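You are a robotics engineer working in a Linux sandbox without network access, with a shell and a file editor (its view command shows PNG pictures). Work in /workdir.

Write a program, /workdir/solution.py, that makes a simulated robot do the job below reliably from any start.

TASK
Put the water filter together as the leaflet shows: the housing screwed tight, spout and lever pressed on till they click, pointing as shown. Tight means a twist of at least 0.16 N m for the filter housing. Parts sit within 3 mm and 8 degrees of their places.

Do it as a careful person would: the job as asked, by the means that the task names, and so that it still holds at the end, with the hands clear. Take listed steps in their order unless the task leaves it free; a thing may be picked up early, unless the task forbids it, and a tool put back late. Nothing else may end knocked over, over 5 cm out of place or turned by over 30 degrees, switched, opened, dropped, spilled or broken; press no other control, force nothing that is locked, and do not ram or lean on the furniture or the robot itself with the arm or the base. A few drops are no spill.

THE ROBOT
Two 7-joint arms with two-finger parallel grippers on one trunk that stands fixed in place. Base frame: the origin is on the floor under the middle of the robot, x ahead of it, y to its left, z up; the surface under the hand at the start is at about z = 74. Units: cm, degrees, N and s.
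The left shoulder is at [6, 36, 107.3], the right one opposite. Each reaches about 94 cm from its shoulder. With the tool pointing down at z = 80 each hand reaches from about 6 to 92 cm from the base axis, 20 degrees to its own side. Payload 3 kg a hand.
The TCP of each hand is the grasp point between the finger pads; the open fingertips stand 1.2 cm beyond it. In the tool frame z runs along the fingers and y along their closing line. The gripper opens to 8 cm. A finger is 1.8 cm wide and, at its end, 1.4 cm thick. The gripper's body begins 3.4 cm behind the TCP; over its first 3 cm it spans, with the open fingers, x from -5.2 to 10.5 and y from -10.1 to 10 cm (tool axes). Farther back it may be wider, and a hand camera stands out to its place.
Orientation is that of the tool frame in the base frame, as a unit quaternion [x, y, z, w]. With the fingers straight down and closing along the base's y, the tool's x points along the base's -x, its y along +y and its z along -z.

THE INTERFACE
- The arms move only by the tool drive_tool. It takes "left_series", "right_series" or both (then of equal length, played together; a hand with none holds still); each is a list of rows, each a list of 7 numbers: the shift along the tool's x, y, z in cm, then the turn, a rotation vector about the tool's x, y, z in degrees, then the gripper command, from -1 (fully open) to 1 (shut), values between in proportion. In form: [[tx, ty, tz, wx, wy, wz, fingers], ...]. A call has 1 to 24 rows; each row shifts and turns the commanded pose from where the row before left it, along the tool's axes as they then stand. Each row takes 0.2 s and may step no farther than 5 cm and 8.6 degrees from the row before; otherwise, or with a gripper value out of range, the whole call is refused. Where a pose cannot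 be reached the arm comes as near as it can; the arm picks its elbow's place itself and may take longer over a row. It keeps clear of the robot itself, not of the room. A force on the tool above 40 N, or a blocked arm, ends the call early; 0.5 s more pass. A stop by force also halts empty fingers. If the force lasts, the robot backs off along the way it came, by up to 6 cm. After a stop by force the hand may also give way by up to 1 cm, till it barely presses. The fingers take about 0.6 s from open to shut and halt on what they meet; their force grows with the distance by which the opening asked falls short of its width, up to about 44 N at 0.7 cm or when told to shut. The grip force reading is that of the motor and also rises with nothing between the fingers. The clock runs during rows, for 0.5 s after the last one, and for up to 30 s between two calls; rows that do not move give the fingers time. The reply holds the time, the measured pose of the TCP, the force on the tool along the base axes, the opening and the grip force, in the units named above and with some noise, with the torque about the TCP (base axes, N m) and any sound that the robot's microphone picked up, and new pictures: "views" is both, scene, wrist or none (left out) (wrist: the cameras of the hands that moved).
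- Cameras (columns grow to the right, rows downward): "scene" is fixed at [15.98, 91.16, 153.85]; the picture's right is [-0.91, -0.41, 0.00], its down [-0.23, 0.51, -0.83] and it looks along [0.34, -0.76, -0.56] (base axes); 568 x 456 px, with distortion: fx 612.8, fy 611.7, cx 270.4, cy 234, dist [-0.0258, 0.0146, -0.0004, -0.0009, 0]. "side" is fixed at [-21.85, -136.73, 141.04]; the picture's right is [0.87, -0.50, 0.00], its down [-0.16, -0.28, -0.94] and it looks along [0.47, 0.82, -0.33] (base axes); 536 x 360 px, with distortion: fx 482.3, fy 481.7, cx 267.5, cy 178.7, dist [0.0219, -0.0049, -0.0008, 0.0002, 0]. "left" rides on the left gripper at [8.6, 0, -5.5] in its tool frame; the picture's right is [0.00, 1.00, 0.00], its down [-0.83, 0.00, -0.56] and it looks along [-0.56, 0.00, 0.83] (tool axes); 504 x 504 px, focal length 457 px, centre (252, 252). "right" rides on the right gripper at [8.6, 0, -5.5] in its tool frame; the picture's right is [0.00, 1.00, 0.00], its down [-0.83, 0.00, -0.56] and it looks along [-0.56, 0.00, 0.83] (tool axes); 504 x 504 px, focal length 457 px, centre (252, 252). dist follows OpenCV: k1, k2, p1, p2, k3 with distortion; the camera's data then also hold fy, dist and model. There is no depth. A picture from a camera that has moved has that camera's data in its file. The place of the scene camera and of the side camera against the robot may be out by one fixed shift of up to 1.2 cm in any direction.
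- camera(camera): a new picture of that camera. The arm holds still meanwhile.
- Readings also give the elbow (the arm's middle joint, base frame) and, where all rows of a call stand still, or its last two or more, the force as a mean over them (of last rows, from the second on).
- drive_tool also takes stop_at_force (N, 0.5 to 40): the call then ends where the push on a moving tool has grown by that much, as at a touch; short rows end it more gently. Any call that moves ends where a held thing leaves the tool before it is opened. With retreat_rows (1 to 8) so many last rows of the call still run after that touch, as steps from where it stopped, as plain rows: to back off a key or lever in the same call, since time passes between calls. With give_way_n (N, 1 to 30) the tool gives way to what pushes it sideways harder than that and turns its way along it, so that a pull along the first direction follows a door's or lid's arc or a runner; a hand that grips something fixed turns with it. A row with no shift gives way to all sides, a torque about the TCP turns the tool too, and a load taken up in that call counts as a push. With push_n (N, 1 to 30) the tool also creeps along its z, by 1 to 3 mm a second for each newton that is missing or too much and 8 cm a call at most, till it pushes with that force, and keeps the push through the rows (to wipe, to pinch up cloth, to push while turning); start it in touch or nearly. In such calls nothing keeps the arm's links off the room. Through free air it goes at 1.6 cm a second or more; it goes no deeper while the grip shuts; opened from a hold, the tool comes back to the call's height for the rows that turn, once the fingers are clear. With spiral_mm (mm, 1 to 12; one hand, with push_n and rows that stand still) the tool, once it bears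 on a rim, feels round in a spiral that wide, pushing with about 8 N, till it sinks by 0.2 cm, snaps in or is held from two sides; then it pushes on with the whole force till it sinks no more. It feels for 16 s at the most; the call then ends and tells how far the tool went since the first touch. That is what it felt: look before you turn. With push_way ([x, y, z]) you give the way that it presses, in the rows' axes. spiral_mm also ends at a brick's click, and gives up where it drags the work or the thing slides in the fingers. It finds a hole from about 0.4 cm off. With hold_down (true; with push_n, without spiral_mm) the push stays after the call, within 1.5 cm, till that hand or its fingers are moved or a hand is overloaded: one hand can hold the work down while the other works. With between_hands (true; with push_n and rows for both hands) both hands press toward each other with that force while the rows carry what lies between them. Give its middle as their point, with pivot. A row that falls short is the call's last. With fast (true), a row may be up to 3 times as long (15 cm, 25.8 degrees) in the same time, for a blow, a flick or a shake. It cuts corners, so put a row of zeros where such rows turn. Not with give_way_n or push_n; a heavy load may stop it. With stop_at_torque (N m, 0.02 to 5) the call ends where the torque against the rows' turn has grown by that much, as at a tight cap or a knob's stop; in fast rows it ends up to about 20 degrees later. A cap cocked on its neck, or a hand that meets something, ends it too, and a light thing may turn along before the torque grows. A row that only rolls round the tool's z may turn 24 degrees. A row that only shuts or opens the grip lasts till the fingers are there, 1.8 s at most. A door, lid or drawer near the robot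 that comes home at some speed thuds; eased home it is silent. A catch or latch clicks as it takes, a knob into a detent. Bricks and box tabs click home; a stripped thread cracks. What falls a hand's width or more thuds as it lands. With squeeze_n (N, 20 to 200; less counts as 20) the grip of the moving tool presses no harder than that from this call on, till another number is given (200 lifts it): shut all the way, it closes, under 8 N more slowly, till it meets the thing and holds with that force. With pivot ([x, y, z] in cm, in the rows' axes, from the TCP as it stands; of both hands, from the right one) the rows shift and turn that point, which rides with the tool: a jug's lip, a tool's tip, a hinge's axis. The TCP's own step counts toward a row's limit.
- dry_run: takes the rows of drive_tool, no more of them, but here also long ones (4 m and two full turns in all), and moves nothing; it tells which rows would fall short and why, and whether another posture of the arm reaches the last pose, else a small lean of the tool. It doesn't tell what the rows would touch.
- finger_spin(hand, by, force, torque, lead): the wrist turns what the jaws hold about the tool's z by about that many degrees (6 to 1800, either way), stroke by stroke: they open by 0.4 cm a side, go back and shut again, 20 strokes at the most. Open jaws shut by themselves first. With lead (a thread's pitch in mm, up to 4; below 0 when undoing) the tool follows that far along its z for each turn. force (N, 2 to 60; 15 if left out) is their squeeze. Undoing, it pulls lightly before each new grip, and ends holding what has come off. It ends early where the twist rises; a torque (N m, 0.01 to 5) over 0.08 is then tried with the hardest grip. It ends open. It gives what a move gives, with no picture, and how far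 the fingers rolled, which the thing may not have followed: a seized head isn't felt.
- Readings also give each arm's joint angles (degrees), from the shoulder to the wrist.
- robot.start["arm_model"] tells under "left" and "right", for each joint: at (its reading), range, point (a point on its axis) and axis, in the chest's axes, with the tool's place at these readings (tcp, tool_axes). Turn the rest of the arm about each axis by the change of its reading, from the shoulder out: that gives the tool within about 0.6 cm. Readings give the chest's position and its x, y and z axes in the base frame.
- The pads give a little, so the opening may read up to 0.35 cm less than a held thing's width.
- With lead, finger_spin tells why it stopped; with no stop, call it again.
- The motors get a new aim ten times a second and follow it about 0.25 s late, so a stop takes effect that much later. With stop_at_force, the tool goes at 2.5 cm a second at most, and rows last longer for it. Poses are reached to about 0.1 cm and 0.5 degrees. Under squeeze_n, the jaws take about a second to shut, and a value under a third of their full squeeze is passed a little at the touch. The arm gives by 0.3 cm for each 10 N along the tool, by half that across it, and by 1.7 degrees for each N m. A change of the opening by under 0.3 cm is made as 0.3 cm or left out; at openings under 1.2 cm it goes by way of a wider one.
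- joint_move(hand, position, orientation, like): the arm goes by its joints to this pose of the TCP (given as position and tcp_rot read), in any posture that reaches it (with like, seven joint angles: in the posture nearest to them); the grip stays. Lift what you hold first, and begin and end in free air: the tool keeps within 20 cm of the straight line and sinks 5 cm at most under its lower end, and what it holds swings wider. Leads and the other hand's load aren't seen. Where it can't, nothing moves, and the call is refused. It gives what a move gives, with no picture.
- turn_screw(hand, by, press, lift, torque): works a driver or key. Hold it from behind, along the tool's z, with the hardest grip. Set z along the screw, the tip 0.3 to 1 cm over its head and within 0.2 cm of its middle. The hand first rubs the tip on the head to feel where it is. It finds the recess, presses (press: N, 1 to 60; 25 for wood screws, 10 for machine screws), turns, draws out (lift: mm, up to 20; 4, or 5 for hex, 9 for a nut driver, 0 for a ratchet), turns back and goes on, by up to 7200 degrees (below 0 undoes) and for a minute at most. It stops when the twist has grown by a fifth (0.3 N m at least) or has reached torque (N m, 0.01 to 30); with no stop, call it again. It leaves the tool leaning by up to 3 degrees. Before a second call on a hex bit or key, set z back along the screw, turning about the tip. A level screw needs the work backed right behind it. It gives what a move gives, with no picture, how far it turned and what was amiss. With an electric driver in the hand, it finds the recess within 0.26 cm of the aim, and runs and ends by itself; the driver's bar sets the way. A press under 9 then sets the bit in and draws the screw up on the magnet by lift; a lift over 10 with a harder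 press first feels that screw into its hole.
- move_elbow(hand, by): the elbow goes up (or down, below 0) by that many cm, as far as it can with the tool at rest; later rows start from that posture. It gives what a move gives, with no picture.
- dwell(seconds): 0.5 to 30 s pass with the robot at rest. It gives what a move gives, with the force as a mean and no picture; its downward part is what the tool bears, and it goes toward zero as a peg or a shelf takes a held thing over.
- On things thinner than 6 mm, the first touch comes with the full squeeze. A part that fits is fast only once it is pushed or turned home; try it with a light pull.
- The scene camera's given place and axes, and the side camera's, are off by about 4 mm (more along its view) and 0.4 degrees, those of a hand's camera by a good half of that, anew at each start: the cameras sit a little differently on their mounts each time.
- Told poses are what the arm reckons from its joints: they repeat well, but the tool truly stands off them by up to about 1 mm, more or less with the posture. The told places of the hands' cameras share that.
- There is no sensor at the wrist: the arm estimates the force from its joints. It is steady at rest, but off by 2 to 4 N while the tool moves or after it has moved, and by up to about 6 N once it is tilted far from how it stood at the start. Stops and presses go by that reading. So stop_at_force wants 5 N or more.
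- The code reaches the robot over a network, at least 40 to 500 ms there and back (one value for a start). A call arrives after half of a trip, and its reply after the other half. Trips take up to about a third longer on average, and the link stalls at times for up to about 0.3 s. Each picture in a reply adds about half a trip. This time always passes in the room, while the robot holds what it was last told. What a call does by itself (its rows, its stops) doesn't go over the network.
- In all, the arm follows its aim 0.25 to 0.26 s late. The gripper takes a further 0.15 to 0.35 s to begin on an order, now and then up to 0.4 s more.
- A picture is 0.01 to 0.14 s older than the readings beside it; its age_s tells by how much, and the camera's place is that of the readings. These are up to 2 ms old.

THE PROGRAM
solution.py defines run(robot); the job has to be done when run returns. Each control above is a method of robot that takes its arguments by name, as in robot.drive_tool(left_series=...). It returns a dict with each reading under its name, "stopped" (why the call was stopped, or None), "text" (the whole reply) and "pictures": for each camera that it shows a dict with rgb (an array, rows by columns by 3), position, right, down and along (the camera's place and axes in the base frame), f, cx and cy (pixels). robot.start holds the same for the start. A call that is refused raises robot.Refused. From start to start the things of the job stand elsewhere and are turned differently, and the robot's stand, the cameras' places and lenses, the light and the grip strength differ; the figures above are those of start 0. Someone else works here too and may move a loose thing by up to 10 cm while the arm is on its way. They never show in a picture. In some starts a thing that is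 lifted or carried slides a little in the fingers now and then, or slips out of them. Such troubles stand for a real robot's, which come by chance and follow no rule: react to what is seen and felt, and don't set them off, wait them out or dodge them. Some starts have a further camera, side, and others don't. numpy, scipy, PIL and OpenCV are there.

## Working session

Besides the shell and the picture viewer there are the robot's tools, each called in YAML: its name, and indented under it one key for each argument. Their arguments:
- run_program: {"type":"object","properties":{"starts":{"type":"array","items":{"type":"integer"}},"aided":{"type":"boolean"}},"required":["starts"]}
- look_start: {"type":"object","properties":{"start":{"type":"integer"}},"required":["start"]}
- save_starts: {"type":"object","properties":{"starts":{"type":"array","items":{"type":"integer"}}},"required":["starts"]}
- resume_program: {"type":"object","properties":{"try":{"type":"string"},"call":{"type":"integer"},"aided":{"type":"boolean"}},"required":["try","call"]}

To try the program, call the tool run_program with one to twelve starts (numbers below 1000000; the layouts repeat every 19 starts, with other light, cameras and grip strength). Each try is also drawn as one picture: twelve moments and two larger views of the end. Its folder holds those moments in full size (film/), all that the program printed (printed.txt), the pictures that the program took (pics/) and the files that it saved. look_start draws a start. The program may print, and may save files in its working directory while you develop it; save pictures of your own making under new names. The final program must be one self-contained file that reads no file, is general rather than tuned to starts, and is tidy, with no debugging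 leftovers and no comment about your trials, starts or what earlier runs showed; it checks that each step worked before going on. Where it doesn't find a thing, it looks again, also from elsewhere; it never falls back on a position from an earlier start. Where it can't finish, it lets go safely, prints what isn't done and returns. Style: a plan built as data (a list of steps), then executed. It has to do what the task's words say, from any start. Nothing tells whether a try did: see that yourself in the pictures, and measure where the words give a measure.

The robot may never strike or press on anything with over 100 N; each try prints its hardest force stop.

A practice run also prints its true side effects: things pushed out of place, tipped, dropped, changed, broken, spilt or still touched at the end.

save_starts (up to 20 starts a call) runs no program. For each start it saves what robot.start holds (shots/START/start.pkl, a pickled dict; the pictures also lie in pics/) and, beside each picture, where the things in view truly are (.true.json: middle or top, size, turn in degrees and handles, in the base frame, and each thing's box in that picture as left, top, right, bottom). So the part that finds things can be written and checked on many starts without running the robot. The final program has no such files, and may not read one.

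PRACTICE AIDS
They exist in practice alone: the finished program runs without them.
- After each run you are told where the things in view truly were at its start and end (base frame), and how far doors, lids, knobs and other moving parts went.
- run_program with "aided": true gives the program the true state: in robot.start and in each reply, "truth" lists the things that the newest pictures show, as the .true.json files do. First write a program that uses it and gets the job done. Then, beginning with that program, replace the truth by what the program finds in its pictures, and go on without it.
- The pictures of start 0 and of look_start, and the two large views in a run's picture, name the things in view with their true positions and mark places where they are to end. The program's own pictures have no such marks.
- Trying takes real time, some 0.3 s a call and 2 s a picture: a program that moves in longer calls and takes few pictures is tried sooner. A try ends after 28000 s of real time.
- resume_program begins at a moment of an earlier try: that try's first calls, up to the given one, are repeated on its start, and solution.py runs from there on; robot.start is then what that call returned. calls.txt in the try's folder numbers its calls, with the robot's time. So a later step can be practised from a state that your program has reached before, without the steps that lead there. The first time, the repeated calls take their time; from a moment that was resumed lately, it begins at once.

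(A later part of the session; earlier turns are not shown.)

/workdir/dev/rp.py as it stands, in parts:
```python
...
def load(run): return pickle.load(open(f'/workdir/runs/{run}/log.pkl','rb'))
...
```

run_program:
  starts: [185,187,189,191,193,195,197,199,201,203]

```text
start 185: the program ran to its end; ended at 584 s after 303 calls; force stops 0; side effects: none; picture: runs/062_start185/film.png
truly, at the start (base frame, cm): water filter base middle [52.4, -8.3, 76.9], turned -97.0 degrees; rubber seal middle [36.7, -4.8, 74.6], turned -56.0 degrees; carbon cartridge middle [28.9, 13.9, 77.6], turned 35.0 degrees; pleated sleeve middle [41.7, 6.9, 78.2], turned -107.0 degrees; cartridge stopper middle [33.6, 3.6, 75.3], turned -24.0 degrees; filter housing middle [48.0, -30.0, 77.6], turned -88.0 degrees; filter spout middle [32.3, -32.6, 81.1], turned -105.0 degrees; filter lever middle [59.3, 4.9, 74.9], turned -46.0 degrees; upper tier middle [52.5, -50.0, 75.6], turned -180.0 degrees; leaflet middle [75.5, -5.3, 87.3], turned -83.0 degrees; inner lid middle [52.5, -59.5, 74.9], turned -180.0 degrees; divider middle [36.5, -52.9, 77.0], turned -180.0 degrees; spout stand middle [33.5, -28.1, 75.3], turned -105.0 degrees; divider middle [36.5, -57.1, 77.0], turned -180.0 degrees; divider rack middle [36.5, -55.0, 75.1], turned -90.0 degrees
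truly, at the end (base frame, cm): water filter base middle [52.4, -8.1, 76.9], turned -99.0 degrees; rubber seal middle [52.0, -4.7, 77.2], turned -52.0 degrees; carbon cartridge middle [52.0, -4.7, 81.4], turned 28.0 degrees; pleated sleeve middle [52.1, -4.7, 80.8], turned -115.0 degrees; cartridge stopper middle [52.0, -4.7, 85.5], turned -32.0 degrees; filter housing middle [52.0, -4.7, 83.1], turned -157.0 degrees; filter spout middle [52.2, -15.8, 83.0], turned -99.0 degrees; filter lever middle [47.2, -11.9, 78.0], turned -99.0 degrees; divider middle [36.5, -52.9, 77.0], turned -180.0 degrees; divider middle [36.5, -57.1, 77.0], turned -180.0 degrees; divider rack middle [36.5, -55.0, 75.1], turned -90.0 degrees; teal mailer right outer wall middle [38.5, 47.8, 74.1], turned to -0.0 degrees (shut 90.0, open 0.0); teal mailer middle [38.5, 59.0, 74.1], turned -90.0 degrees; teal mailer right wall top middle [38.5, 44.8, 74.1], turned to 0.0 degrees (shut 90.0, open 0.0); teal mailer right front ear middle [30.6, 48.4, 74.1], turned to -0.0 degrees (shut 90.0, open 0.0); teal mailer right back ear middle [46.4, 48.4, 74.1], turned to 0.0 degrees (shut 90.0, open 0.0)
truly, parts that move: teal mailer right outer wall turns from 90 (shut) to 0 (open) degrees: -0 at the start, -0 to -0 on the way, -0 at the end; teal mailer right wall top turns from 90 (shut) to 0 (open) degrees: 0 at the start, 0 to 0 on the way, 0 at the end; teal mailer right back ear turns from 90 (shut) to 0 (open) degrees: 0 at the start, 0 to 0 on the way, 0 at the end; teal mailer right inner wall turns from 90 (shut) to 0 (open) degrees: 0 at the start, 0 to 0 on the way, 0 at the end; teal mailer back wall turns from 90 (shut) to 0 (open) degrees: -0 at the start, -0 to -0 on the way, -0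 at the end; teal mailer right lid wing turns from 90 (shut) to 0 (open) degrees: 0 at the start, 0 to 0 on the way, 0 at the end; teal mailer lid turns from 90 (shut) to 0 (open) degrees: -0 at the start, -0 to -0 on the way, -0 at the end; teal mailer right front ear turns from 90 (shut) to 0 (open) degrees: -0 at the start, -0 to -0 on the way, -0 at the end
Setback while trying to put the seal on: a part slipped out of the right hand
Setback while trying to put the stopper on: the fingers closed to 0.0 cm, not on the stopper

start 187: the program ran to its end; ended at 416 s after 251 calls; force stops 0; side effects: none; picture: runs/062_start187/film.png
truly, at the start (base frame, cm): water filter base middle [58.6, 7.8, 76.9], turned 99.0 degrees; rubber seal middle [39.3, 17.1, 74.6], turned 63.0 degrees; carbon cartridge middle [71.6, 21.0, 77.6], turned 105.0 degrees; pleated sleeve middle [60.0, 30.4, 78.2], turned 120.0 degrees; cartridge stopper middle [39.8, -5.8, 75.3], turned -121.0 degrees; filter housing middle [67.8, -10.7, 77.6], turned 168.0 degrees; filter spout middle [54.3, -17.6, 81.1], turned -82.0 degrees; filter lever middle [45.8, 18.3, 74.9], turned 94.0 degrees; spout stand middle [53.6, -13.0, 75.3], turned -82.0 degrees; divider middle [46.5, -37.9, 77.0], turned -180.0 degrees; upper tier middle [62.5, -35.0, 75.6], turned -180.0 degrees; divider middle [46.5, -42.1, 77.0], turned -180.0 degrees; divider rack middle [46.5, -40.0, 75.1], turned -90.0 degrees; inner lid middle [62.5, -44.5, 74.9], turned -180.0 degrees; leaflet middle [87.6, 10.0, 87.3], turned -92.0 degrees; sesame brittle packet middle [53.5, 46.8, 75.3], turned -2.0 degrees
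truly, at the end (base frame, cm): water filter base middle [58.7, 7.3, 76.9], turned 98.0 degrees; rubber seal middle [60.1, 4.2, 77.2], turned 54.0 degrees; carbon cartridge middle [60.1, 4.2, 81.4], turned 94.0 degrees; pleated sleeve middle [60.2, 4.2, 80.8], turned 113.0 degrees; cartridge stopper middle [60.1, 4.2, 85.5], turned -112.0 degrees; filter housing middle [60.0, 4.2, 83.1], turned 130.0 degrees; filter spout middle [56.7, 14.8, 83.0], turned 98.0 degrees; filter lever middle [62.6, 12.4, 78.0], turned 98.0 degrees; divider middle [46.5, -42.1, 77.0], turned -180.0 degrees; divider middle [46.5, -37.9, 77.0], turned -180.0 degrees; omelette cup middle [47.5, -64.5, 76.1], turned -99.0 degrees; teal mailer right inner wall middle [48.5, 56.8, 74.1], turned to 0.0 degrees (shut 90.0, open 0.0); teal mailer right front ear middle [40.6, 63.4, 74.1], turned to -0.0 degrees (shut 90.0, open 0.0); teal mailer right wall top middle [48.5, 59.8, 74.1], turned to 0.0 degrees (shut 90.0, open 0.0); divider rack middle [46.5, -40.0, 75.1], turned -90.0 degrees; sesame brittle packet middle [53.5, 46.8, 75.3], turned -2.0 degrees
truly, parts that move: teal mailer right inner wall turns from 90 (shut) to 0 (open) degrees: 0 at the start, 0 to 0 on the way, 0 at the end; teal mailer right front ear turns from 90 (shut) to 0 (open) degrees: -0 at the start, -0 to -0 on the way, -0 at the end; teal mailer right wall top turns from 90 (shut) to 0 (open) degrees: 0 at the start, 0 to 0 on the way, 0 at the end; teal mailer right outer wall turns from 90 (shut) to 0 (open) degrees: -0 at the start, -0 to -0 on the way, -0 at the end; teal mailer right back ear turns from 90 (shut) to 0 (open) degrees: 0 at the start, 0 to 0 on the way, 0 at the end; teal mailer front wall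 turns from 90 (shut) to 0 (open) degrees: 0 at the start, 0 to 0 on the way, 0 at the end; teal mailer right lid wing turns from 90 (shut) to 0 (open) degrees: 0 at the start, 0 to 0 on the way, 0 at the end

start 189: the program ran to its end; ended at 509 s after 274 calls; force stops 0; side effects: none; picture: runs/062_start189/film.png
truly, at the start (base frame, cm): water filter base middle [59.2, -7.8, 76.9], turned 12.0 degrees; rubber seal middle [55.5, 26.1, 74.6], turned -92.0 degrees; carbon cartridge middle [61.4, 18.1, 77.6], turned -106.0 degrees; pleated sleeve middle [49.9, 17.6, 78.2], turned 5.0 degrees; cartridge stopper middle [42.3, 18.0, 75.3], turned 87.0 degrees; filter housing middle [40.3, 8.6, 77.6], turned -7.0 degrees; filter spout middle [41.1, -25.5, 81.1], turned -73.0 degrees; filter lever middle [57.0, 6.6, 74.9], turned 175.0 degrees; leaflet middle [84.1, 7.7, 87.3], turned -92.0 degrees; upper tier middle [57.5, -40.0, 75.6], turned -180.0 degrees; sesame brittle packet middle [48.5, 41.8, 75.3], turned -2.0 degrees; inner lid middle [57.5, -49.5, 74.9], turned -180.0 degrees; divider middle [41.5, -42.9, 77.0], turned -180.0 degrees; spout stand middle [39.8, -21.1, 75.3], turned -73.0 degrees; divider middle [41.5, -47.1, 77.0], turned -180.0 degrees; divider rack middle [41.5, -45.0, 75.1], turned -90.0 degrees
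truly, at the end (base frame, cm): water filter base middle [59.2, -7.8, 76.9], turned 12.0 degrees; rubber seal middle [56.2, -9.4, 77.2], turned -107.0 degrees; carbon cartridge middle [56.1, -9.4, 81.4], turned -110.0 degrees; pleated sleeve middle [56.1, -9.4, 80.8], turned 3.0 degrees; cartridge stopper middle [56.1, -9.4, 85.5], turned 84.0 degrees; filter housing middle [56.2, -9.4, 83.1], turned 139.0 degrees; filter spout middle [66.5, -5.4, 83.0], turned 12.0 degrees; filter lever middle [64.6, -11.4, 78.0], turned 12.0 degrees; divider middle [41.5, -47.1, 77.0], turned -180.0 degrees; divider middle [41.5, -42.9, 77.0], turned -180.0 degrees; divider rack middle [41.5, -45.0, 75.1], turned -90.0 degrees; teal mailer right inner wall middle [43.5, 51.9, 74.1], turned to 0.0 degrees (shut 90.0, open 0.0); teal mailer right wall top middle [43.5, 54.8, 74.1], turned to 0.0 degrees (shut 90.0, open 0.0); teal mailer right front ear middle [35.6, 58.4, 74.1], turned to -0.0 degrees (shut 90.0, open 0.0); teal mailer right outer wall middle [43.5, 57.8, 74.1], turned to -0.0 degrees (shut 90.0, open 0.0); sesame brittle packet middle [48.5, 41.8, 75.3], turned -2.0 degrees
truly, parts that move: teal mailer right inner wall turns from 90 (shut) to 0 (open) degrees: 0 at the start, 0 to 0 on the way, 0 at the end; teal mailer right wall top turns from 90 (shut) to 0 (open) degrees: 0 at the start, 0 to 0 on the way, 0 at the end; teal mailer right front ear turns from 90 (shut) to 0 (open) degrees: -0 at the start, -0 to -0 on the way, -0 at the end; teal mailer right outer wall turns from 90 (shut) to 0 (open) degrees: -0 at the start, -0 to -0 on the way, -0 at the end; teal mailer right back ear turns from 90 (shut) to 0 (open) degrees: 0 at the start, 0 to 0 on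 the way, 0 at the end; teal mailer front wall turns from 90 (shut) to 0 (open) degrees: 0 at the start, 0 to 0 on the way, 0 at the end; teal mailer right lid wing turns from 90 (shut) to 0 (open) degrees: 0 at the start, 0 to 0 on the way, 0 at the end
Setback while trying to press the lever on till it clicks: a part slipped out of the right hand

start 191: the program ran to its end; ended at 519 s after 256 calls; force stops 0; side effects: none; picture: runs/062_start191/film.png
truly, at the start (base frame, cm): water filter base middle [53.6, 5.1, 76.9], turned -115.0 degrees; rubber seal middle [37.3, 25.8, 74.6], turned -2.0 degrees; carbon cartridge middle [28.8, 12.6, 77.6], turned 120.0 degrees; pleated sleeve middle [55.8, 27.7, 78.2], turned -58.0 degrees; cartridge stopper middle [51.5, -22.8, 75.3], turned 180.0 degrees; filter housing middle [32.8, 0.0, 77.6], turned 42.0 degrees; filter spout middle [37.2, -26.1, 81.1], turned -89.0 degrees; filter lever middle [38.1, 19.1, 74.9], turned 124.0 degrees; upper tier middle [52.5, -40.0, 75.6], turned -180.0 degrees; divider middle [36.5, -42.9, 77.0], turned -180.0 degrees; divider middle [36.5, -47.1, 77.0], turned -180.0 degrees; inner lid middle [52.5, -49.5, 74.9], turned -180.0 degrees; divider rack middle [36.5, -45.0, 75.1], turned -90.0 degrees; spout stand middle [37.1, -21.4, 75.3], turned -89.0 degrees; sesame brittle packet middle [43.5, 41.8, 75.3], turned -2.0 degrees; leaflet middle [76.7, -8.2, 87.3], turned -88.0 degrees
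truly, at the end (base frame, cm): water filter base middle [53.1, 4.5, 76.9], turned -114.0 degrees; rubber seal middle [53.6, 7.9, 77.2], turned 4.0 degrees; carbon cartridge middle [53.6, 7.8, 81.4], turned 111.0 degrees; pleated sleeve middle [53.6, 7.9, 80.8], turned -52.0 degrees; cartridge stopper middle [53.6, 7.9, 85.5], turned -174.0 degrees; filter housing middle [53.6, 7.8, 83.1], turned -110.0 degrees; filter spout middle [50.8, -2.9, 83.0], turned -114.0 degrees; filter lever middle [47.0, 2.2, 78.0], turned -114.0 degrees; divider middle [36.5, -47.1, 77.0], turned -180.0 degrees; divider middle [36.5, -42.9, 77.0], turned -180.0 degrees; teal mailer right inner wall middle [38.5, 51.8, 74.1], turned to 0.0 degrees (shut 90.0, open 0.0); teal mailer right wall top middle [38.5, 54.8, 74.1], turned to 0.0 degrees (shut 90.0, open 0.0); divider rack middle [36.5, -45.0, 75.1], turned -90.0 degrees; teal mailer right outer wall middle [38.5, 57.8, 74.1], turned to -0.0 degrees (shut 90.0, open 0.0); sesame brittle packet middle [43.5, 41.8, 75.3], turned -2.0 degrees; teal mailer right front ear middle [30.6, 58.4, 74.1], turned to -0.0 degrees (shut 90.0, open 0.0)
truly, parts that move: teal mailer right inner wall turns from 90 (shut) to 0 (open) degrees: 0 at the start, 0 to 0 on the way, 0 at the end; teal mailer right wall top turns from 90 (shut) to 0 (open) degrees: 0 at the start, 0 to 0 on the way, 0 at the end; teal mailer right outer wall turns from 90 (shut) to 0 (open) degrees: -0 at the start, -0 to -0 on the way, -0 at the end; teal mailer right front ear turns from 90 (shut) to 0 (open) degrees: -0 at the start, -0 to -0 on the way, -0 at the end; teal mailer right back ear turns from 90 (shut) to 0 (open) degrees: 0 at the start, 0 to 0 on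 the way, 0 at the end; teal mailer right lid wing turns from 90 (shut) to 0 (open) degrees: 0 at the start, 0 to 0 on the way, 0 at the end

start 193: the program ran to its end; ended at 427 s after 252 calls; force stops 0; side effects: none; picture: runs/062_start193/film.png
truly, at the start (base frame, cm): water filter base middle [53.5, 11.4, 76.9], turned 80.0 degrees; rubber seal middle [35.9, -11.3, 74.6], turned 140.0 degrees; carbon cartridge middle [39.0, 16.3, 77.6], turned 84.0 degrees; pleated sleeve middle [48.4, 26.6, 78.2], turned -161.0 degrees; cartridge stopper middle [37.3, 1.6, 75.3], turned -55.0 degrees; filter housing middle [55.6, -12.8, 77.6], turned -127.0 degrees; filter spout middle [43.3, -11.4, 81.1], turned -86.0 degrees; filter lever middle [40.9, 33.9, 74.9], turned 42.0 degrees; spout stand middle [43.0, -6.7, 75.3], turned -86.0 degrees; sesame brittle packet middle [48.5, 51.8, 75.3], turned -2.0 degrees; divider middle [41.5, -32.9, 77.0], turned -180.0 degrees; upper tier middle [57.5, -30.0, 75.6], turned -180.0 degrees; teal mailer right inner wall middle [43.5, 61.9, 74.1], turned to 0.0 degrees (shut 90.0, open 0.0); divider middle [41.5, -37.1, 77.0], turned -180.0 degrees; divider rack middle [41.5, -35.0, 75.1], turned -90.0 degrees
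truly, at the end (base frame, cm): water filter base middle [53.4, 11.3, 76.9], turned 81.0 degrees; rubber seal middle [53.9, 7.9, 77.2], turned 155.0 degrees; carbon cartridge middle [53.9, 7.9, 81.4], turned 78.0 degrees; pleated sleeve middle [53.9, 7.8, 80.8], turned -154.0 degrees; cartridge stopper middle [53.8, 7.9, 85.5], turned -48.0 degrees; filter housing middle [53.8, 7.9, 83.1], turned -112.0 degrees; filter spout middle [53.6, 19.0, 83.0], turned 83.0 degrees; filter lever middle [58.6, 15.0, 78.0], turned 81.0 degrees; omelette cup middle [42.5, -59.5, 76.1], turned -99.0 degrees; sesame brittle packet middle [48.5, 51.8, 75.3], turned -2.0 degrees; divider middle [41.5, -37.1, 77.0], turned -180.0 degrees; teal mailer right inner wall middle [43.5, 61.9, 74.1], turned to 0.0 degrees (shut 90.0, open 0.0); bean cup middle [42.0, -69.0, 76.1], turned -84.0 degrees; rice tier middle [54.5, -55.0, 76.1], turned -90.0 degrees; divider middle [41.5, -32.9, 77.0], turned -180.0 degrees; divider rack middle [41.5, -35.0, 75.1], turned -90.0 degrees
truly, parts that move: teal mailer right inner wall turns from 90 (shut) to 0 (open) degrees: 0 at the start, 0 to 0 on the way, 0 at the end

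start 195: the program ran to its end; ended at 471 s after 272 calls; force stops 0; side effects: none; picture: runs/062_start195/film.png
truly, at the start (base frame, cm): water filter base middle [55.6, -5.1, 76.9], turned -76.0 degrees; rubber seal middle [61.2, 21.6, 74.6], turned -30.0 degrees; carbon cartridge middle [66.8, 28.8, 77.6], turned 51.0 degrees; pleated sleeve middle [33.7, 27.1, 78.2], turned 13.0 degrees; cartridge stopper middle [55.3, -20.6, 75.3], turned -56.0 degrees; filter housing middle [37.8, 7.3, 77.6], turned -91.0 degrees; filter spout middle [38.6, -23.5, 81.1], turned -81.0 degrees; filter lever middle [53.0, 13.4, 74.9], turned -172.0 degrees; upper tier middle [57.5, -40.0, 75.6], turned -180.0 degrees; divider middle [41.5, -42.9, 77.0], turned -180.0 degrees; divider middle [41.5, -47.1, 77.0], turned -180.0 degrees; inner lid middle [57.5, -49.5, 74.9], turned -180.0 degrees; divider rack middle [41.5, -45.0, 75.1], turned -90.0 degrees; sesame brittle packet middle [48.5, 41.8, 75.3], turned -2.0 degrees; spout stand middle [37.8, -18.9, 75.3], turned -81.0 degrees; leaflet middle [76.8, -9.3, 87.3], turned -95.0 degrees
truly, at the end (base frame, cm): water filter base middle [55.6, -5.0, 76.9], turned -76.0 degrees; rubber seal middle [53.9, -2.0, 77.2], turned -36.0 degrees; carbon cartridge middle [53.9, -2.0, 81.4], turned 52.0 degrees; pleated sleeve middle [53.9, -1.9, 80.8], turned 12.0 degrees; cartridge stopper middle [53.9, -2.0, 85.5], turned -57.0 degrees; filter housing middle [53.9, -2.0, 83.1], turned -168.0 degrees; filter spout middle [58.3, -12.2, 83.0], turned -76.0 degrees; filter lever middle [52.2, -10.4, 78.0], turned -78.0 degrees; divider middle [41.5, -47.1, 77.0], turned -180.0 degrees; divider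 middle [41.5, -42.9, 77.0], turned -180.0 degrees; divider rack middle [41.5, -45.0, 75.1], turned -90.0 degrees; teal mailer right inner wall middle [43.5, 51.8, 74.1], turned to 0.0 degrees (shut 90.0, open 0.0); teal mailer right wall top middle [43.5, 54.8, 74.1], turned to 0.0 degrees (shut 90.0, open 0.0); teal mailer right front ear middle [35.6, 58.4, 74.1], turned to -0.0 degrees (shut 90.0, open 0.0); teal mailer right outer wall middle [43.5, 57.7, 74.1], turned to -0.0 degrees (shut 90.0, open 0.0); sesame brittle packet middle [48.5, 41.8, 75.3], turned -2.0 degrees
truly, parts that move: teal mailer right inner wall turns from 90 (shut) to 0 (open) degrees: 0 at the start, 0 to 0 on the way, 0 at the end; teal mailer right wall top turns from 90 (shut) to 0 (open) degrees: 0 at the start, 0 to 0 on the way, 0 at the end; teal mailer right front ear turns from 90 (shut) to 0 (open) degrees: -0 at the start, -0 to -0 on the way, -0 at the end; teal mailer right outer wall turns from 90 (shut) to 0 (open) degrees: -0 at the start, -0 to -0 on the way, -0 at the end; teal mailer right back ear turns from 90 (shut) to 0 (open) degrees: 0 at the start, 0 to 0 on the way, 0 at the end; teal mailer front wall turns from 90 (shut) to 0 (open) degrees: 0 at the start, 0 to 0 on the way, 0 at the end; teal mailer right lid wing turns from 90 (shut) to 0 (open) degrees: 0 at the start, 0 to 0 on the way, 0 at the end
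Setback while trying to press the lever on till it clicks: the fingers closed to 0.0 cm, not on the lever

start 197: the program ran to its end; ended at 510 s after 268 calls; force stops 0; side effects: none; picture: runs/062_start197/film.png
truly, at the start (base frame, cm): water filter base middle [48.0, -8.4, 76.9], turned 13.0 degrees; rubber seal middle [65.1, -9.3, 74.6], turned 36.0 degrees; carbon cartridge middle [71.5, 17.1, 77.6], turned 100.0 degrees; pleated sleeve middle [47.2, 7.1, 78.2], turned -90.0 degrees; cartridge stopper middle [31.5, -9.6, 75.3], turned 31.0 degrees; filter housing middle [59.2, -28.7, 77.6], turned 44.0 degrees; filter spout middle [45.7, -37.6, 81.1], turned -66.0 degrees; filter lever middle [63.4, 0.9, 74.9], turned -161.0 degrees; upper tier middle [57.5, -50.0, 75.6], turned -180.0 degrees; divider middle [41.5, -52.9, 77.0], turned -180.0 degrees; spout stand middle [43.8, -33.3, 75.3], turned -66.0 degrees; divider middle [41.5, -57.1, 77.0], turned -180.0 degrees; inner lid middle [57.5, -59.5, 74.9], turned -180.0 degrees; divider rack middle [41.5, -55.0, 75.1], turned -90.0 degrees; sesame brittle packet middle [48.5, 31.8, 75.3], turned -2.0 degrees
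truly, at the end (base frame, cm): water filter base middle [47.7, -8.5, 76.9], turned 12.0 degrees; rubber seal middle [44.7, -10.1, 77.2], turned 27.0 degrees; carbon cartridge middle [44.7, -10.1, 81.4], turned 98.0 degrees; pleated sleeve middle [44.7, -10.1, 80.8], turned -93.0 degrees; cartridge stopper middle [44.7, -10.1, 85.5], turned 29.0 degrees; filter housing middle [44.7, -10.1, 83.1], turned 147.0 degrees; filter spout middle [55.0, -6.0, 83.0], turned 12.0 degrees; filter lever middle [53.2, -12.0, 78.0], turned 14.0 degrees; divider middle [41.5, -52.9, 77.0], turned -180.0 degrees; divider middle [41.5, -57.1, 77.0], turned -180.0 degrees; divider rack middle [41.5, -55.0, 75.1], turned -90.0 degrees; teal mailer right front ear middle [35.6, 48.4, 74.1], turned to -0.0 degrees (shut 90.0, open 0.0); teal mailer right outer wall middle [43.5, 47.7, 74.1], turned to -0.0 degrees (shut 90.0, open 0.0); teal mailer front wall middle [35.5, 59.0, 74.1], turned to 0.0 degrees (shut 90.0, open 0.0); teal mailer middle [43.5, 59.0, 74.1], turned -90.0 degrees; teal mailer right wall top middle [43.5, 44.8, 74.1], turned to 0.0 degrees (shut 90.0, open 0.0)
truly, parts that move: teal mailer right front ear turns from 90 (shut) to 0 (open) degrees: -0 at the start, -0 to -0 on the way, -0 at the end; teal mailer right outer wall turns from 90 (shut) to 0 (open) degrees: -0 at the start, -0 to -0 on the way, -0 at the end; teal mailer front wall turns from 90 (shut) to 0 (open) degrees: 0 at the start, 0 to 0 on the way, 0 at the end; teal mailer right wall top turns from 90 (shut) to 0 (open) degrees: 0 at the start, 0 to 0 on the way, 0 at the end; teal mailer right inner wall turns from 90 (shut) to 0 (open) degrees: 0 at the start, 0 to 0 on the way, 0 at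 the end; teal mailer right back ear turns from 90 (shut) to 0 (open) degrees: 0 at the start, 0 to 0 on the way, 0 at the end; teal mailer back wall turns from 90 (shut) to 0 (open) degrees: -0 at the start, -0 to -0 on the way, -0 at the end; teal mailer right lid wing turns from 90 (shut) to 0 (open) degrees: 0 at the start, 0 to 0 on the way, 0 at the end
Setback while trying to put the housing on: a part slipped out of the right hand

start 199: the program ran to its end; ended at 683 s after 318 calls; force stops 0; side effects: none; picture: runs/062_start199/film.png
truly, at the start (base frame, cm): water filter base middle [53.9, 7.4, 76.9], turned 10.0 degrees; rubber seal middle [44.1, 21.6, 74.6], turned 122.0 degrees; carbon cartridge middle [33.8, 6.9, 77.6], turned -56.0 degrees; pleated sleeve middle [37.2, 31.5, 78.2], turned 124.0 degrees; cartridge stopper middle [51.6, -21.0, 75.3], turned 65.0 degrees; filter housing middle [46.7, -9.9, 77.6], turned 84.0 degrees; filter spout middle [33.3, -14.6, 81.1], turned -104.0 degrees; filter lever middle [30.3, 16.6, 74.9], turned 174.0 degrees; upper tier middle [52.5, -35.0, 75.6], turned -180.0 degrees; inner lid middle [52.5, -44.5, 74.9], turned -180.0 degrees; leaflet middle [77.6, 11.5, 87.3], turned -92.0 degrees; divider middle [36.5, -37.9, 77.0], turned -180.0 degrees; divider middle [36.5, -42.1, 77.0], turned -180.0 degrees; divider rack middle [36.5, -40.0, 75.1], turned -90.0 degrees; leaflet middle [75.4, -60.0, 87.3], turned -90.0 degrees; rice tier middle [49.5, -60.0, 76.1], turned -90.0 degrees
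truly, at the end (base frame, cm): water filter base middle [54.0, 7.3, 76.9], turned 9.0 degrees; rubber seal middle [50.9, 5.9, 77.2], turned 114.0 degrees; carbon cartridge middle [50.9, 5.9, 81.4], turned -67.0 degrees; pleated sleeve middle [50.9, 5.9, 80.8], turned -44.0 degrees; cartridge stopper middle [50.9, 5.9, 85.5], turned 59.0 degrees; filter housing middle [50.8, 5.9, 83.1], turned 175.0 degrees; filter spout middle [61.4, 9.4, 83.0], turned 9.0 degrees; filter lever middle [59.1, 3.5, 78.0], turned 10.0 degrees; divider middle [36.5, -42.1, 77.0], turned -180.0 degrees; sesame brittle packet middle [43.5, 46.8, 75.3], turned -2.0 degrees; divider middle [36.5, -37.9, 77.0], turned -180.0 degrees; teal mailer right inner wall middle [38.5, 56.8, 74.1], turned to 0.0 degrees (shut 90.0, open 0.0); omelette cup middle [37.5, -64.5, 76.1], turned -99.0 degrees; teal mailer right wall top middle [38.5, 59.8, 74.1], turned to 0.0 degrees (shut 90.0, open 0.0); rice tier middle [49.5, -60.0, 76.1], turned -90.0 degrees; divider rack middle [36.5, -40.0, 75.1], turned -90.0 degrees
truly, parts that move: teal mailer right inner wall turns from 90 (shut) to 0 (open) degrees: 0 at the start, 0 to 0 on the way, 0 at the end; teal mailer right wall top turns from 90 (shut) to 0 (open) degrees: 0 at the start, 0 to 0 on the way, 0 at the end; teal mailer right outer wall turns from 90 (shut) to 0 (open) degrees: -0 at the start, -0 to -0 on the way, -0 at the end; teal mailer right front ear turns from 90 (shut) to 0 (open) degrees: -0 at the start, -0 to -0 on the way, -0 at the end; teal mailer right lid wing turns from 90 (shut) to 0 (open) degrees: 0 at the start, 0 to 0 on the way, 0 at the end; teal mailer front wall turns from 90 (shut) to 0 (open) degrees: 0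 at the start, 0 to 0 on the way, 0 at the end
Setback while trying to put the sleeve on: a part slipped out of the right hand
Setback while trying to put the sleeve on: a part slipped out of the left hand
Setback while trying to put the sleeve on: a part slipped out of the left hand

start 201: the program ran to its end; ended at 471 s after 249 calls; force stops 0; side effects: none; picture: runs/062_start201/film.png
truly, at the start (base frame, cm): water filter base middle [51.3, -9.8, 76.9], turned 6.0 degrees; rubber seal middle [29.2, 10.9, 74.6], turned -84.0 degrees; carbon cartridge middle [55.7, 22.8, 77.6], turned 20.0 degrees; pleated sleeve middle [36.6, 22.2, 78.2], turned 56.0 degrees; cartridge stopper middle [39.2, 8.5, 75.3], turned 97.0 degrees; filter housing middle [51.1, 10.2, 77.6], turned -89.0 degrees; filter spout middle [50.5, -33.9, 81.1], turned -54.0 degrees; filter lever middle [31.6, -21.2, 74.9], turned -155.0 degrees; spout stand middle [47.7, -30.1, 75.3], turned -54.0 degrees; leaflet middle [76.2, 2.5, 87.3], turned -87.0 degrees; upper tier middle [52.5, -45.0, 75.6], turned -180.0 degrees; divider middle [36.5, -47.9, 77.0], turned -180.0 degrees; sesame brittle packet middle [43.5, 36.8, 75.3], turned -2.0 degrees; divider middle [36.5, -52.1, 77.0], turned -180.0 degrees; divider rack middle [36.5, -50.0, 75.1], turned -90.0 degrees
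truly, at the end (base frame, cm): water filter base middle [51.7, -9.9, 76.9], turned 8.0 degrees; rubber seal middle [48.5, -11.2, 77.2], turned -85.0 degrees; carbon cartridge middle [48.5, -11.2, 81.4], turned 27.0 degrees; pleated sleeve middle [48.5, -11.2, 80.8], turned 64.0 degrees; cartridge stopper middle [48.5, -11.1, 85.5], turned 90.0 degrees; filter housing middle [48.5, -11.2, 83.1], turned -147.0 degrees; filter spout middle [59.1, -8.0, 83.0], turned 8.0 degrees; filter lever middle [56.8, -13.8, 78.0], turned 9.0 degrees; divider middle [36.5, -52.1, 77.0], turned -180.0 degrees; divider middle [36.5, -47.9, 77.0], turned -180.0 degrees; divider rack middle [36.5, -50.0, 75.1], turned -90.0 degrees; teal mailer right outer wall middle [38.5, 52.8, 74.1], turned to -0.0 degrees (shut 90.0, open 0.0); teal mailer right inner wall middle [38.5, 46.8, 74.1], turned to 0.0 degrees (shut 90.0, open 0.0); teal mailer right front ear middle [30.6, 53.4, 74.1], turned to -0.0 degrees (shut 90.0, open 0.0); teal mailer right back ear middle [46.4, 53.4, 74.1], turned to 0.0 degrees (shut 90.0, open 0.0); teal mailer middle [38.5, 64.0, 74.1], turned -90.0 degrees
truly, parts that move: teal mailer right outer wall turns from 90 (shut) to 0 (open) degrees: -0 at the start, -0 to -0 on the way, -0 at the end; teal mailer right inner wall turns from 90 (shut) to 0 (open) degrees: 0 at the start, 0 to 0 on the way, 0 at the end; teal mailer right front ear turns from 90 (shut) to 0 (open) degrees: -0 at the start, -0 to -0 on the way, -0 at the end; teal mailer right back ear turns from 90 (shut) to 0 (open) degrees: 0 at the start, 0 to 0 on the way, 0 at the end; teal mailer front wall turns from 90 (shut) to 0 (open) degrees: 0 at the start, 0 to 0 on the way, 0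 at the end; teal mailer back wall turns from 90 (shut) to 0 (open) degrees: -0 at the start, -0 to -0 on the way, -0 at the end; teal mailer right lid wing turns from 90 (shut) to 0 (open) degrees: 0 at the start, 0 to 0 on the way, 0 at the end

start 203: the program ran to its end; ended at 490 s after 255 calls; force stops 0; side effects: none; picture: runs/062_start203/film.png
truly, at the start (base frame, cm): water filter base middle [55.9, 1.2, 76.9], turned 85.0 degrees; rubber seal middle [38.4, 20.8, 74.6], turned 89.0 degrees; carbon cartridge middle [47.4, 28.8, 77.6], turned -58.0 degrees; pleated sleeve middle [61.3, 22.0, 78.2], turned -64.0 degrees; cartridge stopper middle [50.1, 14.8, 75.3], turned -65.0 degrees; filter housing middle [64.1, -19.8, 77.6], turned -93.0 degrees; filter spout middle [35.2, -9.2, 81.1], turned -112.0 degrees; filter lever middle [45.3, 14.9, 74.9], turned 43.0 degrees; leaflet middle [82.4, 2.7, 87.3], turned -91.0 degrees; sesame brittle packet middle [48.5, 46.8, 75.3], turned -2.0 degrees; upper tier middle [57.5, -35.0, 75.6], turned -180.0 degrees; teal mailer right inner wall middle [43.5, 56.8, 74.1], turned to 0.0 degrees (shut 90.0, open 0.0); spout stand middle [36.9, -4.8, 75.3], turned -112.0 degrees; teal mailer right wall top middle [43.5, 59.8, 74.1], turned to 0.0 degrees (shut 90.0, open 0.0); teal mailer right back ear middle [51.4, 63.4, 74.1], turned to 0.0 degrees (shut 90.0, open 0.0); teal mailer right outer wall middle [43.5, 62.7, 74.1], turned to -0.0 degrees (shut 90.0, open 0.0)
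truly, at the end (base frame, cm): water filter base middle [55.9, 1.1, 76.9], turned 86.0 degrees; rubber seal middle [56.5, -2.2, 77.2], turned 87.0 degrees; carbon cartridge middle [56.5, -2.3, 81.4], turned -60.0 degrees; pleated sleeve middle [56.6, -2.3, 80.8], turned -68.0 degrees; cartridge stopper middle [56.5, -2.2, 85.5], turned -68.0 degrees; filter housing middle [56.5, -2.2, 83.1], turned 153.0 degrees; filter spout middle [55.5, 8.8, 83.0], turned 86.0 degrees; filter lever middle [60.7, 5.3, 78.0], turned 86.0 degrees; divider middle [41.5, -42.1, 77.0], turned -180.0 degrees; divider middle [41.5, -37.9, 77.0], turned -180.0 degrees; omelette cup middle [42.5, -64.5, 76.1], turned -99.0 degrees; teal mailer right inner wall middle [43.5, 56.8, 74.1], turned to 0.0 degrees (shut 90.0, open 0.0); sesame brittle packet middle [48.5, 46.8, 75.3], turned -2.0 degrees; teal mailer right wall top middle [43.5, 59.8, 74.1], turned to 0.0 degrees (shut 90.0, open 0.0); divider rack middle [41.5, -40.0, 75.1], turned -90.0 degrees; teal mailer right front ear middle [35.6, 63.4, 74.1], turned to -0.0 degrees (shut 90.0, open 0.0)
truly, parts that move: teal mailer right inner wall turns from 90 (shut) to 0 (open) degrees: 0 at the start, 0 to 0 on the way, 0 at the end; teal mailer right wall top turns from 90 (shut) to 0 (open) degrees: 0 at the start, 0 to 0 on the way, 0 at the end; teal mailer right back ear turns from 90 (shut) to 0 (open) degrees: 0 at the start, 0 to 0 on the way, 0 at the end; teal mailer right outer wall turns from 90 (shut) to 0 (open) degrees: -0 at the start, -0 to -0 on the way, -0 at the end; teal mailer right front ear turns from 90 (shut) to 0 (open) degrees: -0 at the start, -0 to -0 on the way, -0 at the end; teal mailer front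 wall turns from 90 (shut) to 0 (open) degrees: 0 at the start, 0 to 0 on the way, 0 at the end
```

View /workdir/runs/062_start199/film.png

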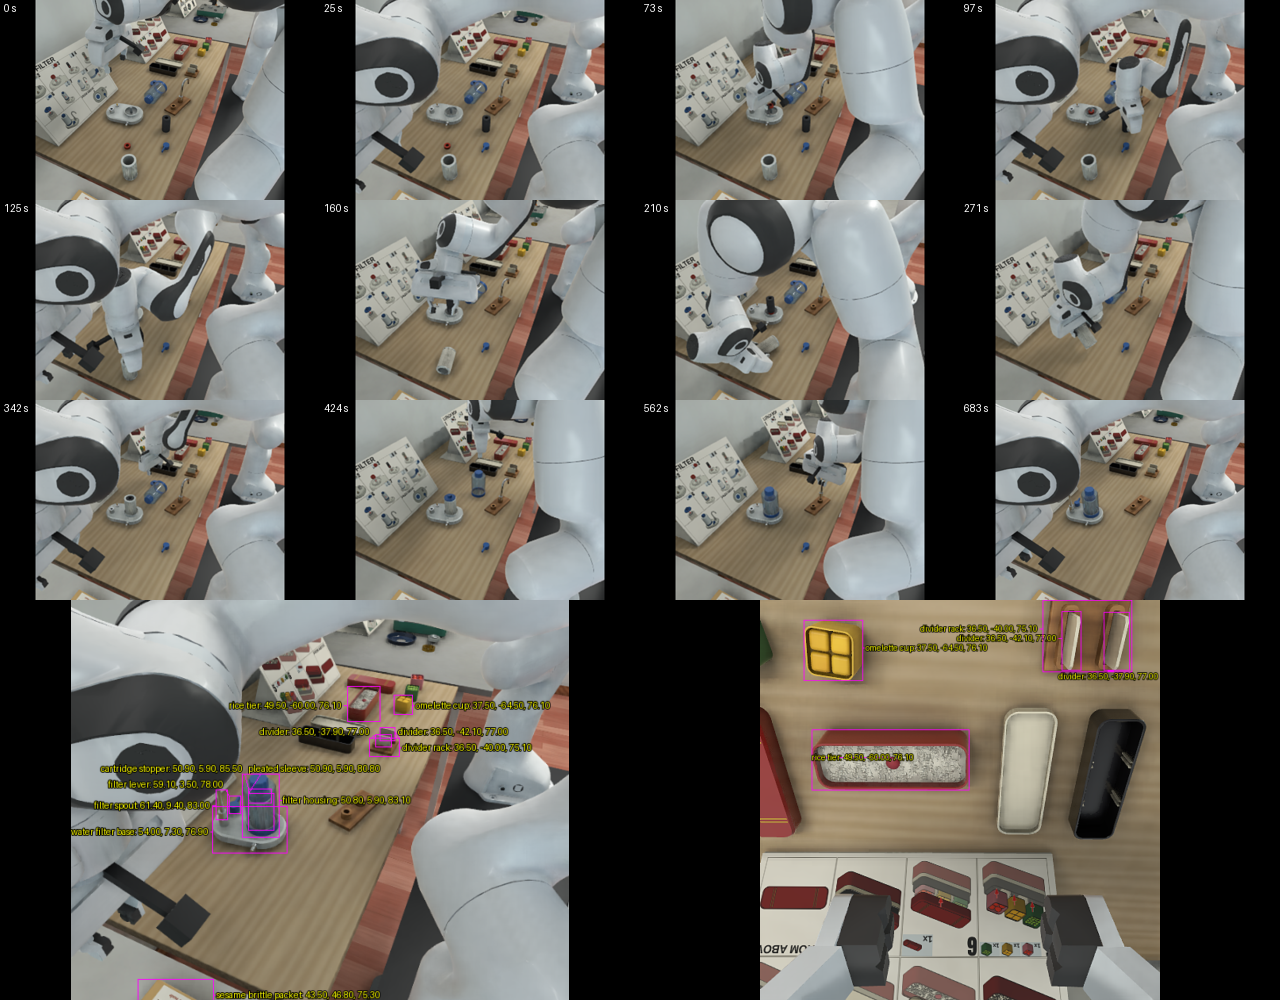

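```bash
cd /workdir; cmp solution.py runs/062_start199/solution.py && echo "same file as tested"; cp solution.py dev/final_062.py; grep -c "Not done" runs/062*/printed.txt; diff <(sed -n '/-- screwing/,/-- going through/p' dev/src_054/i_job.py) <(sed -n '/-- screwing/,/-- going through/p' dev/src/i_job.py) && echo "screwing code unchanged"; cd dev; python - <<'E'
import pickle,glob,numpy as np
for r in sorted(glob.glob('../runs/054_*/log.pkl')):
    L=pickle.load(open(r,'rb'));out=[]
    for n,kw,o in L:
        if isinstance(o,dict) and 'stop_at_torque' in kw and 'torque' in str(o.get('stopped')):
            h='left' if 'left_series' in kw else 'right';out.append(o[h+'_wrist_torque'][2])
    print(r.split('/')[2],out)
E
grep -n "pickle\|truth\|open(" /workdir/solution.py | head
```

```text
same file as tested
runs/062_start185/printed.txt:0
runs/062_start187/printed.txt:0
runs/062_start189/printed.txt:0
runs/062_start191/printed.txt:0
runs/062_start193/printed.txt:0
runs/062_start195/printed.txt:0
runs/062_start197/printed.txt:0
runs/062_start199/printed.txt:0
runs/062_start201/printed.txt:0
runs/062_start203/printed.txt:0
screwing code unchanged
054_start147 [-0.03, -0.16]
054_start154 [-0.27, -0.19]
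054_start155 [-0.14, -0.06]
054_start156 [0.14, -0.04, -0.04]
054_start157 [-0.07, -0.17]
054_start158 [-0.25, -0.17]
054_start159 [-0.18, -0.1]
054_start160 [-0.04, -0.09]
054_start161 [0.1, 0.08]
054_start162 [0.02, -0.24, -0.01]
```

```bash
cd /workdir/dev; python - <<'E'
import pickle,glob,numpy as np
for r in ['../runs/054_start160/log.pkl','../runs/054_start161/log.pkl']:
    L=pickle.load(open(r,'rb'))
    ks=[k for k,(n,kw,o) in enumerate(L) if isinstance(o,dict) and 'stop_at_torque' in kw and 'torque' in str(o.get('stopped'))]
    print(r,ks)
    for k in range(ks[0]-3,ks[-1]+3):
        n,kw,o=L[k]
        if 'left_position' not in o: continue
        h='left' if 'left_series' in kw else 'right'
        T={t['name']:t for t in o.get('truth') or []}
        print(k,n,h,len(kw.get(h+'_series',[])),o[h+'_wrist_torque'],o[h+'_width'],o[h+'_joint angles'][6],[T[x]['yaw'] for x in('filter housing','water filter base') if x in T],o.get('stopped'))
E
ls ../runs/062_start187/pics | tail -40 | grep png | tr '\n' ' '; sed -n 140,215p ../runs/062_start187/calls.txt | tr '\n' ';'
```

```text
../runs/054_start160/log.pkl [173, 174]
170 drive_tool right 3 [0.05, 0.11, 0.03] 5.6 -6.6 [174.0, -176.0] None
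171 drive_tool right 1 [0.01, -0.03, -0.03] 5.6 -6.2 [174.0, -176.0] None
172 drive_tool right 1 [0.03, -0.12, 0.01] 3.84 -6.2 [174.0, -176.0] None
173 drive_tool right 22 [-0.09, 0.0, -0.04] 3.84 29.7 [135.0, -176.0] stopped in row 15 (right hand): the torque grew by the amount asked; the commanded pose is now the measured one
174 drive_tool right 14 [0.06, 0.08, -0.09] 3.84 41.1 [123.0, -177.0] stopped in row 11 (right hand): the torque grew by the amount asked; the commanded pose is now the measured one
175 drive_tool right 1 [-0.05, -0.03, 0.0] 5.63 41.0 [123.0, -177.0] None
176 drive_tool right 5 [-0.08, 0.2, 0.05] 5.63 41.2 [123.0, -177.0] None
../runs/054_start161/log.pkl [170, 171]
167 drive_tool left 3 [-0.17, -0.04, -0.05] 5.61 -81.4 [-136.0, 9.0] None
168 drive_tool left 1 [0.02, 0.04, 0.11] 5.61 -81.3 [-136.0, 9.0] None
169 drive_tool left 1 [0.01, 0.03, 0.11] 3.81 -81.3 [-136.0, 9.0] None
170 drive_tool left 22 [-0.15, 0.12, 0.1] 3.78 -122.1 [-180.0, 9.0] stopped in row 16 (left hand): the torque grew by the amount asked; the commanded pose is now the measured one
171 drive_tool left 14 [-0.18, 0.09, 0.08] 3.81 -129.0 [173.0, 9.0] stopped in row 9 (left hand): the torque grew by the amount asked; the commanded pose is now the measured one
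172 drive_tool left 1 [-0.16, 0.12, 0.16] 5.61 -129.0 [173.0, 9.0] None
173 drive_tool left 5 [-0.12, 0.26, -0.03] 5.61 -135.3 [173.0, 9.0] None
167_right.png 205_right.png 211_right.png 213_right.png 215_right.png 222_right.png 225_right.png 228_right.png 234_right.png 236_right.png 238_right.png 248_right.png 250_right.png 252_right.png 259_left.png 265_left.png 267_left.png 270_left.png 275_left.png 284_left.png 140 240.0 s camera;141 241.0 s drive_tool;142 242.1 s drive_tool;143 243.1 s drive_tool;144 243.9 s drive_tool;145 245.6 s drive_tool;146 251.0 s drive_tool;147 254.8 s drive_tool;148 255.5 s drive_tool;149 256.7 s drive_tool;150 257.5 s drive_tool;151 260.9 s drive_tool;152 261.6 s drive_tool;153 263.6 s drive_tool;154 269.0 s drive_tool;155 272.4 s drive_tool;156 273.2 s drive_tool;157 274.3 s drive_tool;158 275.1 s drive_tool;159 278.5 s drive_tool;160 279.2 s drive_tool;161 280.9 s drive_tool;162 286.3 s drive_tool;163 288.4 s drive_tool;164 289.2 s drive_tool;165 290.2 s drive_tool;166 291.0 s drive_tool;167 292.2 s drive_tool;168 293.0 s drive_tool;169 294.7 s drive_tool;170 299.8 s drive_tool;171 301.5 s drive_tool;172 302.7 s drive_tool;173 304.3 s drive_tool;174 304.3 s camera;175 305.9 s drive_tool;176 308.0 s joint_move;177 309.0 s drive_tool;178 310.2 s drive_tool;179 310.2 s camera;180 311.3 s drive_tool;181 311.3 s camera;182 312.8 s drive_tool;183 312.8 s camera;184 313.8 s drive_tool;185 316.0 s drive_tool;186 318.8 s drive_tool;187 319.9 s drive_tool;188 322.5 s drive_tool;189 322.6 s camera;190 331.8 s drive_tool;191 333.2 s drive_tool;192 333.3 s camera;193 334.5 s drive_tool;194 337.1 s drive_tool;195 337.1 s camera;196 338.4 s drive_tool;197 340.9 s drive_tool;198 341.9 s drive_tool;199 343.5 s drive_tool;200 343.5 s camera;201 344.6 s drive_tool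;202 344.6 s camera;203 346.0 s drive_tool;204 346.1 s camera;205 347.1 s drive_tool;206 349.4 s drive_tool;207 351.4 s drive_tool;208 352.6 s drive_tool;209 356.7 s drive_tool;210 357.4 s drive_tool;211 358.4 s drive_tool;212 359.9 s drive_tool;213 360.0 s camera;214 361.0 s drive_tool;215 361.1 s camera;
```

```bash
cd /workdir; cat > solution.py <<'E'
import numpy as np
def run(robot):
    s=robot.start
    h=min(('left','right'),key=lambda h:s[h+'_position'][2])
    def go(rows,**k): return robot.drive_tool(**{h+'_series':rows},**k)
    def yaws():
        T={t['name']:t for t in robot.camera(camera=h).get('truth') or []}
        return [T[x]['yaw'] for x in('filter housing','water filter base') if x in T]
    def show(tag):
        o=robot.dwell(seconds=0.6)
        print(tag,'Tz',o[h+'_wrist_torque'][2],'Fz',o[h+'_contact_force'][2],'w',o[h+'_width'],'j7',o[h+'_joint angles'][6],yaws())
    show('open')
    go([[0]*6+[1]]);show('shut')
    go([[0,0,.1,0,0,0,1]]*5);show('pressed')
    for k in range(1,13):
        go([[0,0,0,0,0,.5,1]]);show(k*.5)
    go([[0]*6+[-.4]]);show('open')
E
for s in 193 201; do echo; sed -n 150,185p runs/062_start$s/calls.txt | tr '\n' ';'; done
```

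```text
150 263.7 s drive_tool;151 267.1 s drive_tool;152 267.9 s drive_tool;153 269.1 s drive_tool;154 274.4 s drive_tool;155 277.8 s drive_tool;156 278.6 s drive_tool;157 279.8 s drive_tool;158 280.6 s drive_tool;159 283.9 s drive_tool;160 284.7 s drive_tool;161 286.2 s drive_tool;162 291.6 s drive_tool;163 293.8 s drive_tool;164 294.5 s drive_tool;165 295.7 s drive_tool;166 296.5 s drive_tool;167 297.7 s drive_tool;168 298.5 s drive_tool;169 300.1 s drive_tool;170 305.3 s drive_tool;171 309.3 s drive_tool;172 310.5 s drive_tool;173 312.1 s drive_tool;174 312.1 s camera;175 313.7 s drive_tool;176 316.9 s joint_move;177 320.1 s joint_move;178 321.1 s drive_tool;179 322.4 s drive_tool;180 322.5 s camera;181 323.5 s drive_tool;182 323.6 s camera;183 324.9 s drive_tool;184 325.0 s camera;185 326.0 s drive_tool;
150 290.8 s drive_tool;151 299.6 s drive_tool;152 303.3 s drive_tool;153 304.2 s drive_tool;154 306.3 s drive_tool;155 307.2 s drive_tool;156 310.9 s drive_tool;157 311.8 s drive_tool;158 313.6 s drive_tool;159 319.1 s drive_tool;160 321.5 s drive_tool;161 322.4 s drive_tool;162 324.6 s drive_tool;163 325.6 s drive_tool;164 326.9 s drive_tool;165 327.8 s drive_tool;166 329.6 s drive_tool;167 333.8 s drive_tool;168 338.0 s drive_tool;169 339.1 s drive_tool;170 340.8 s drive_tool;171 341.1 s camera;172 342.8 s drive_tool;173 346.1 s joint_move;174 349.1 s joint_move;175 350.4 s drive_tool;176 351.5 s drive_tool;177 351.8 s camera;178 353.0 s drive_tool;179 353.2 s camera;180 354.9 s drive_tool;181 355.1 s camera;182 356.4 s drive_tool;183 358.5 s drive_tool;184 361.5 s drive_tool;185 362.8 s drive_tool;
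```

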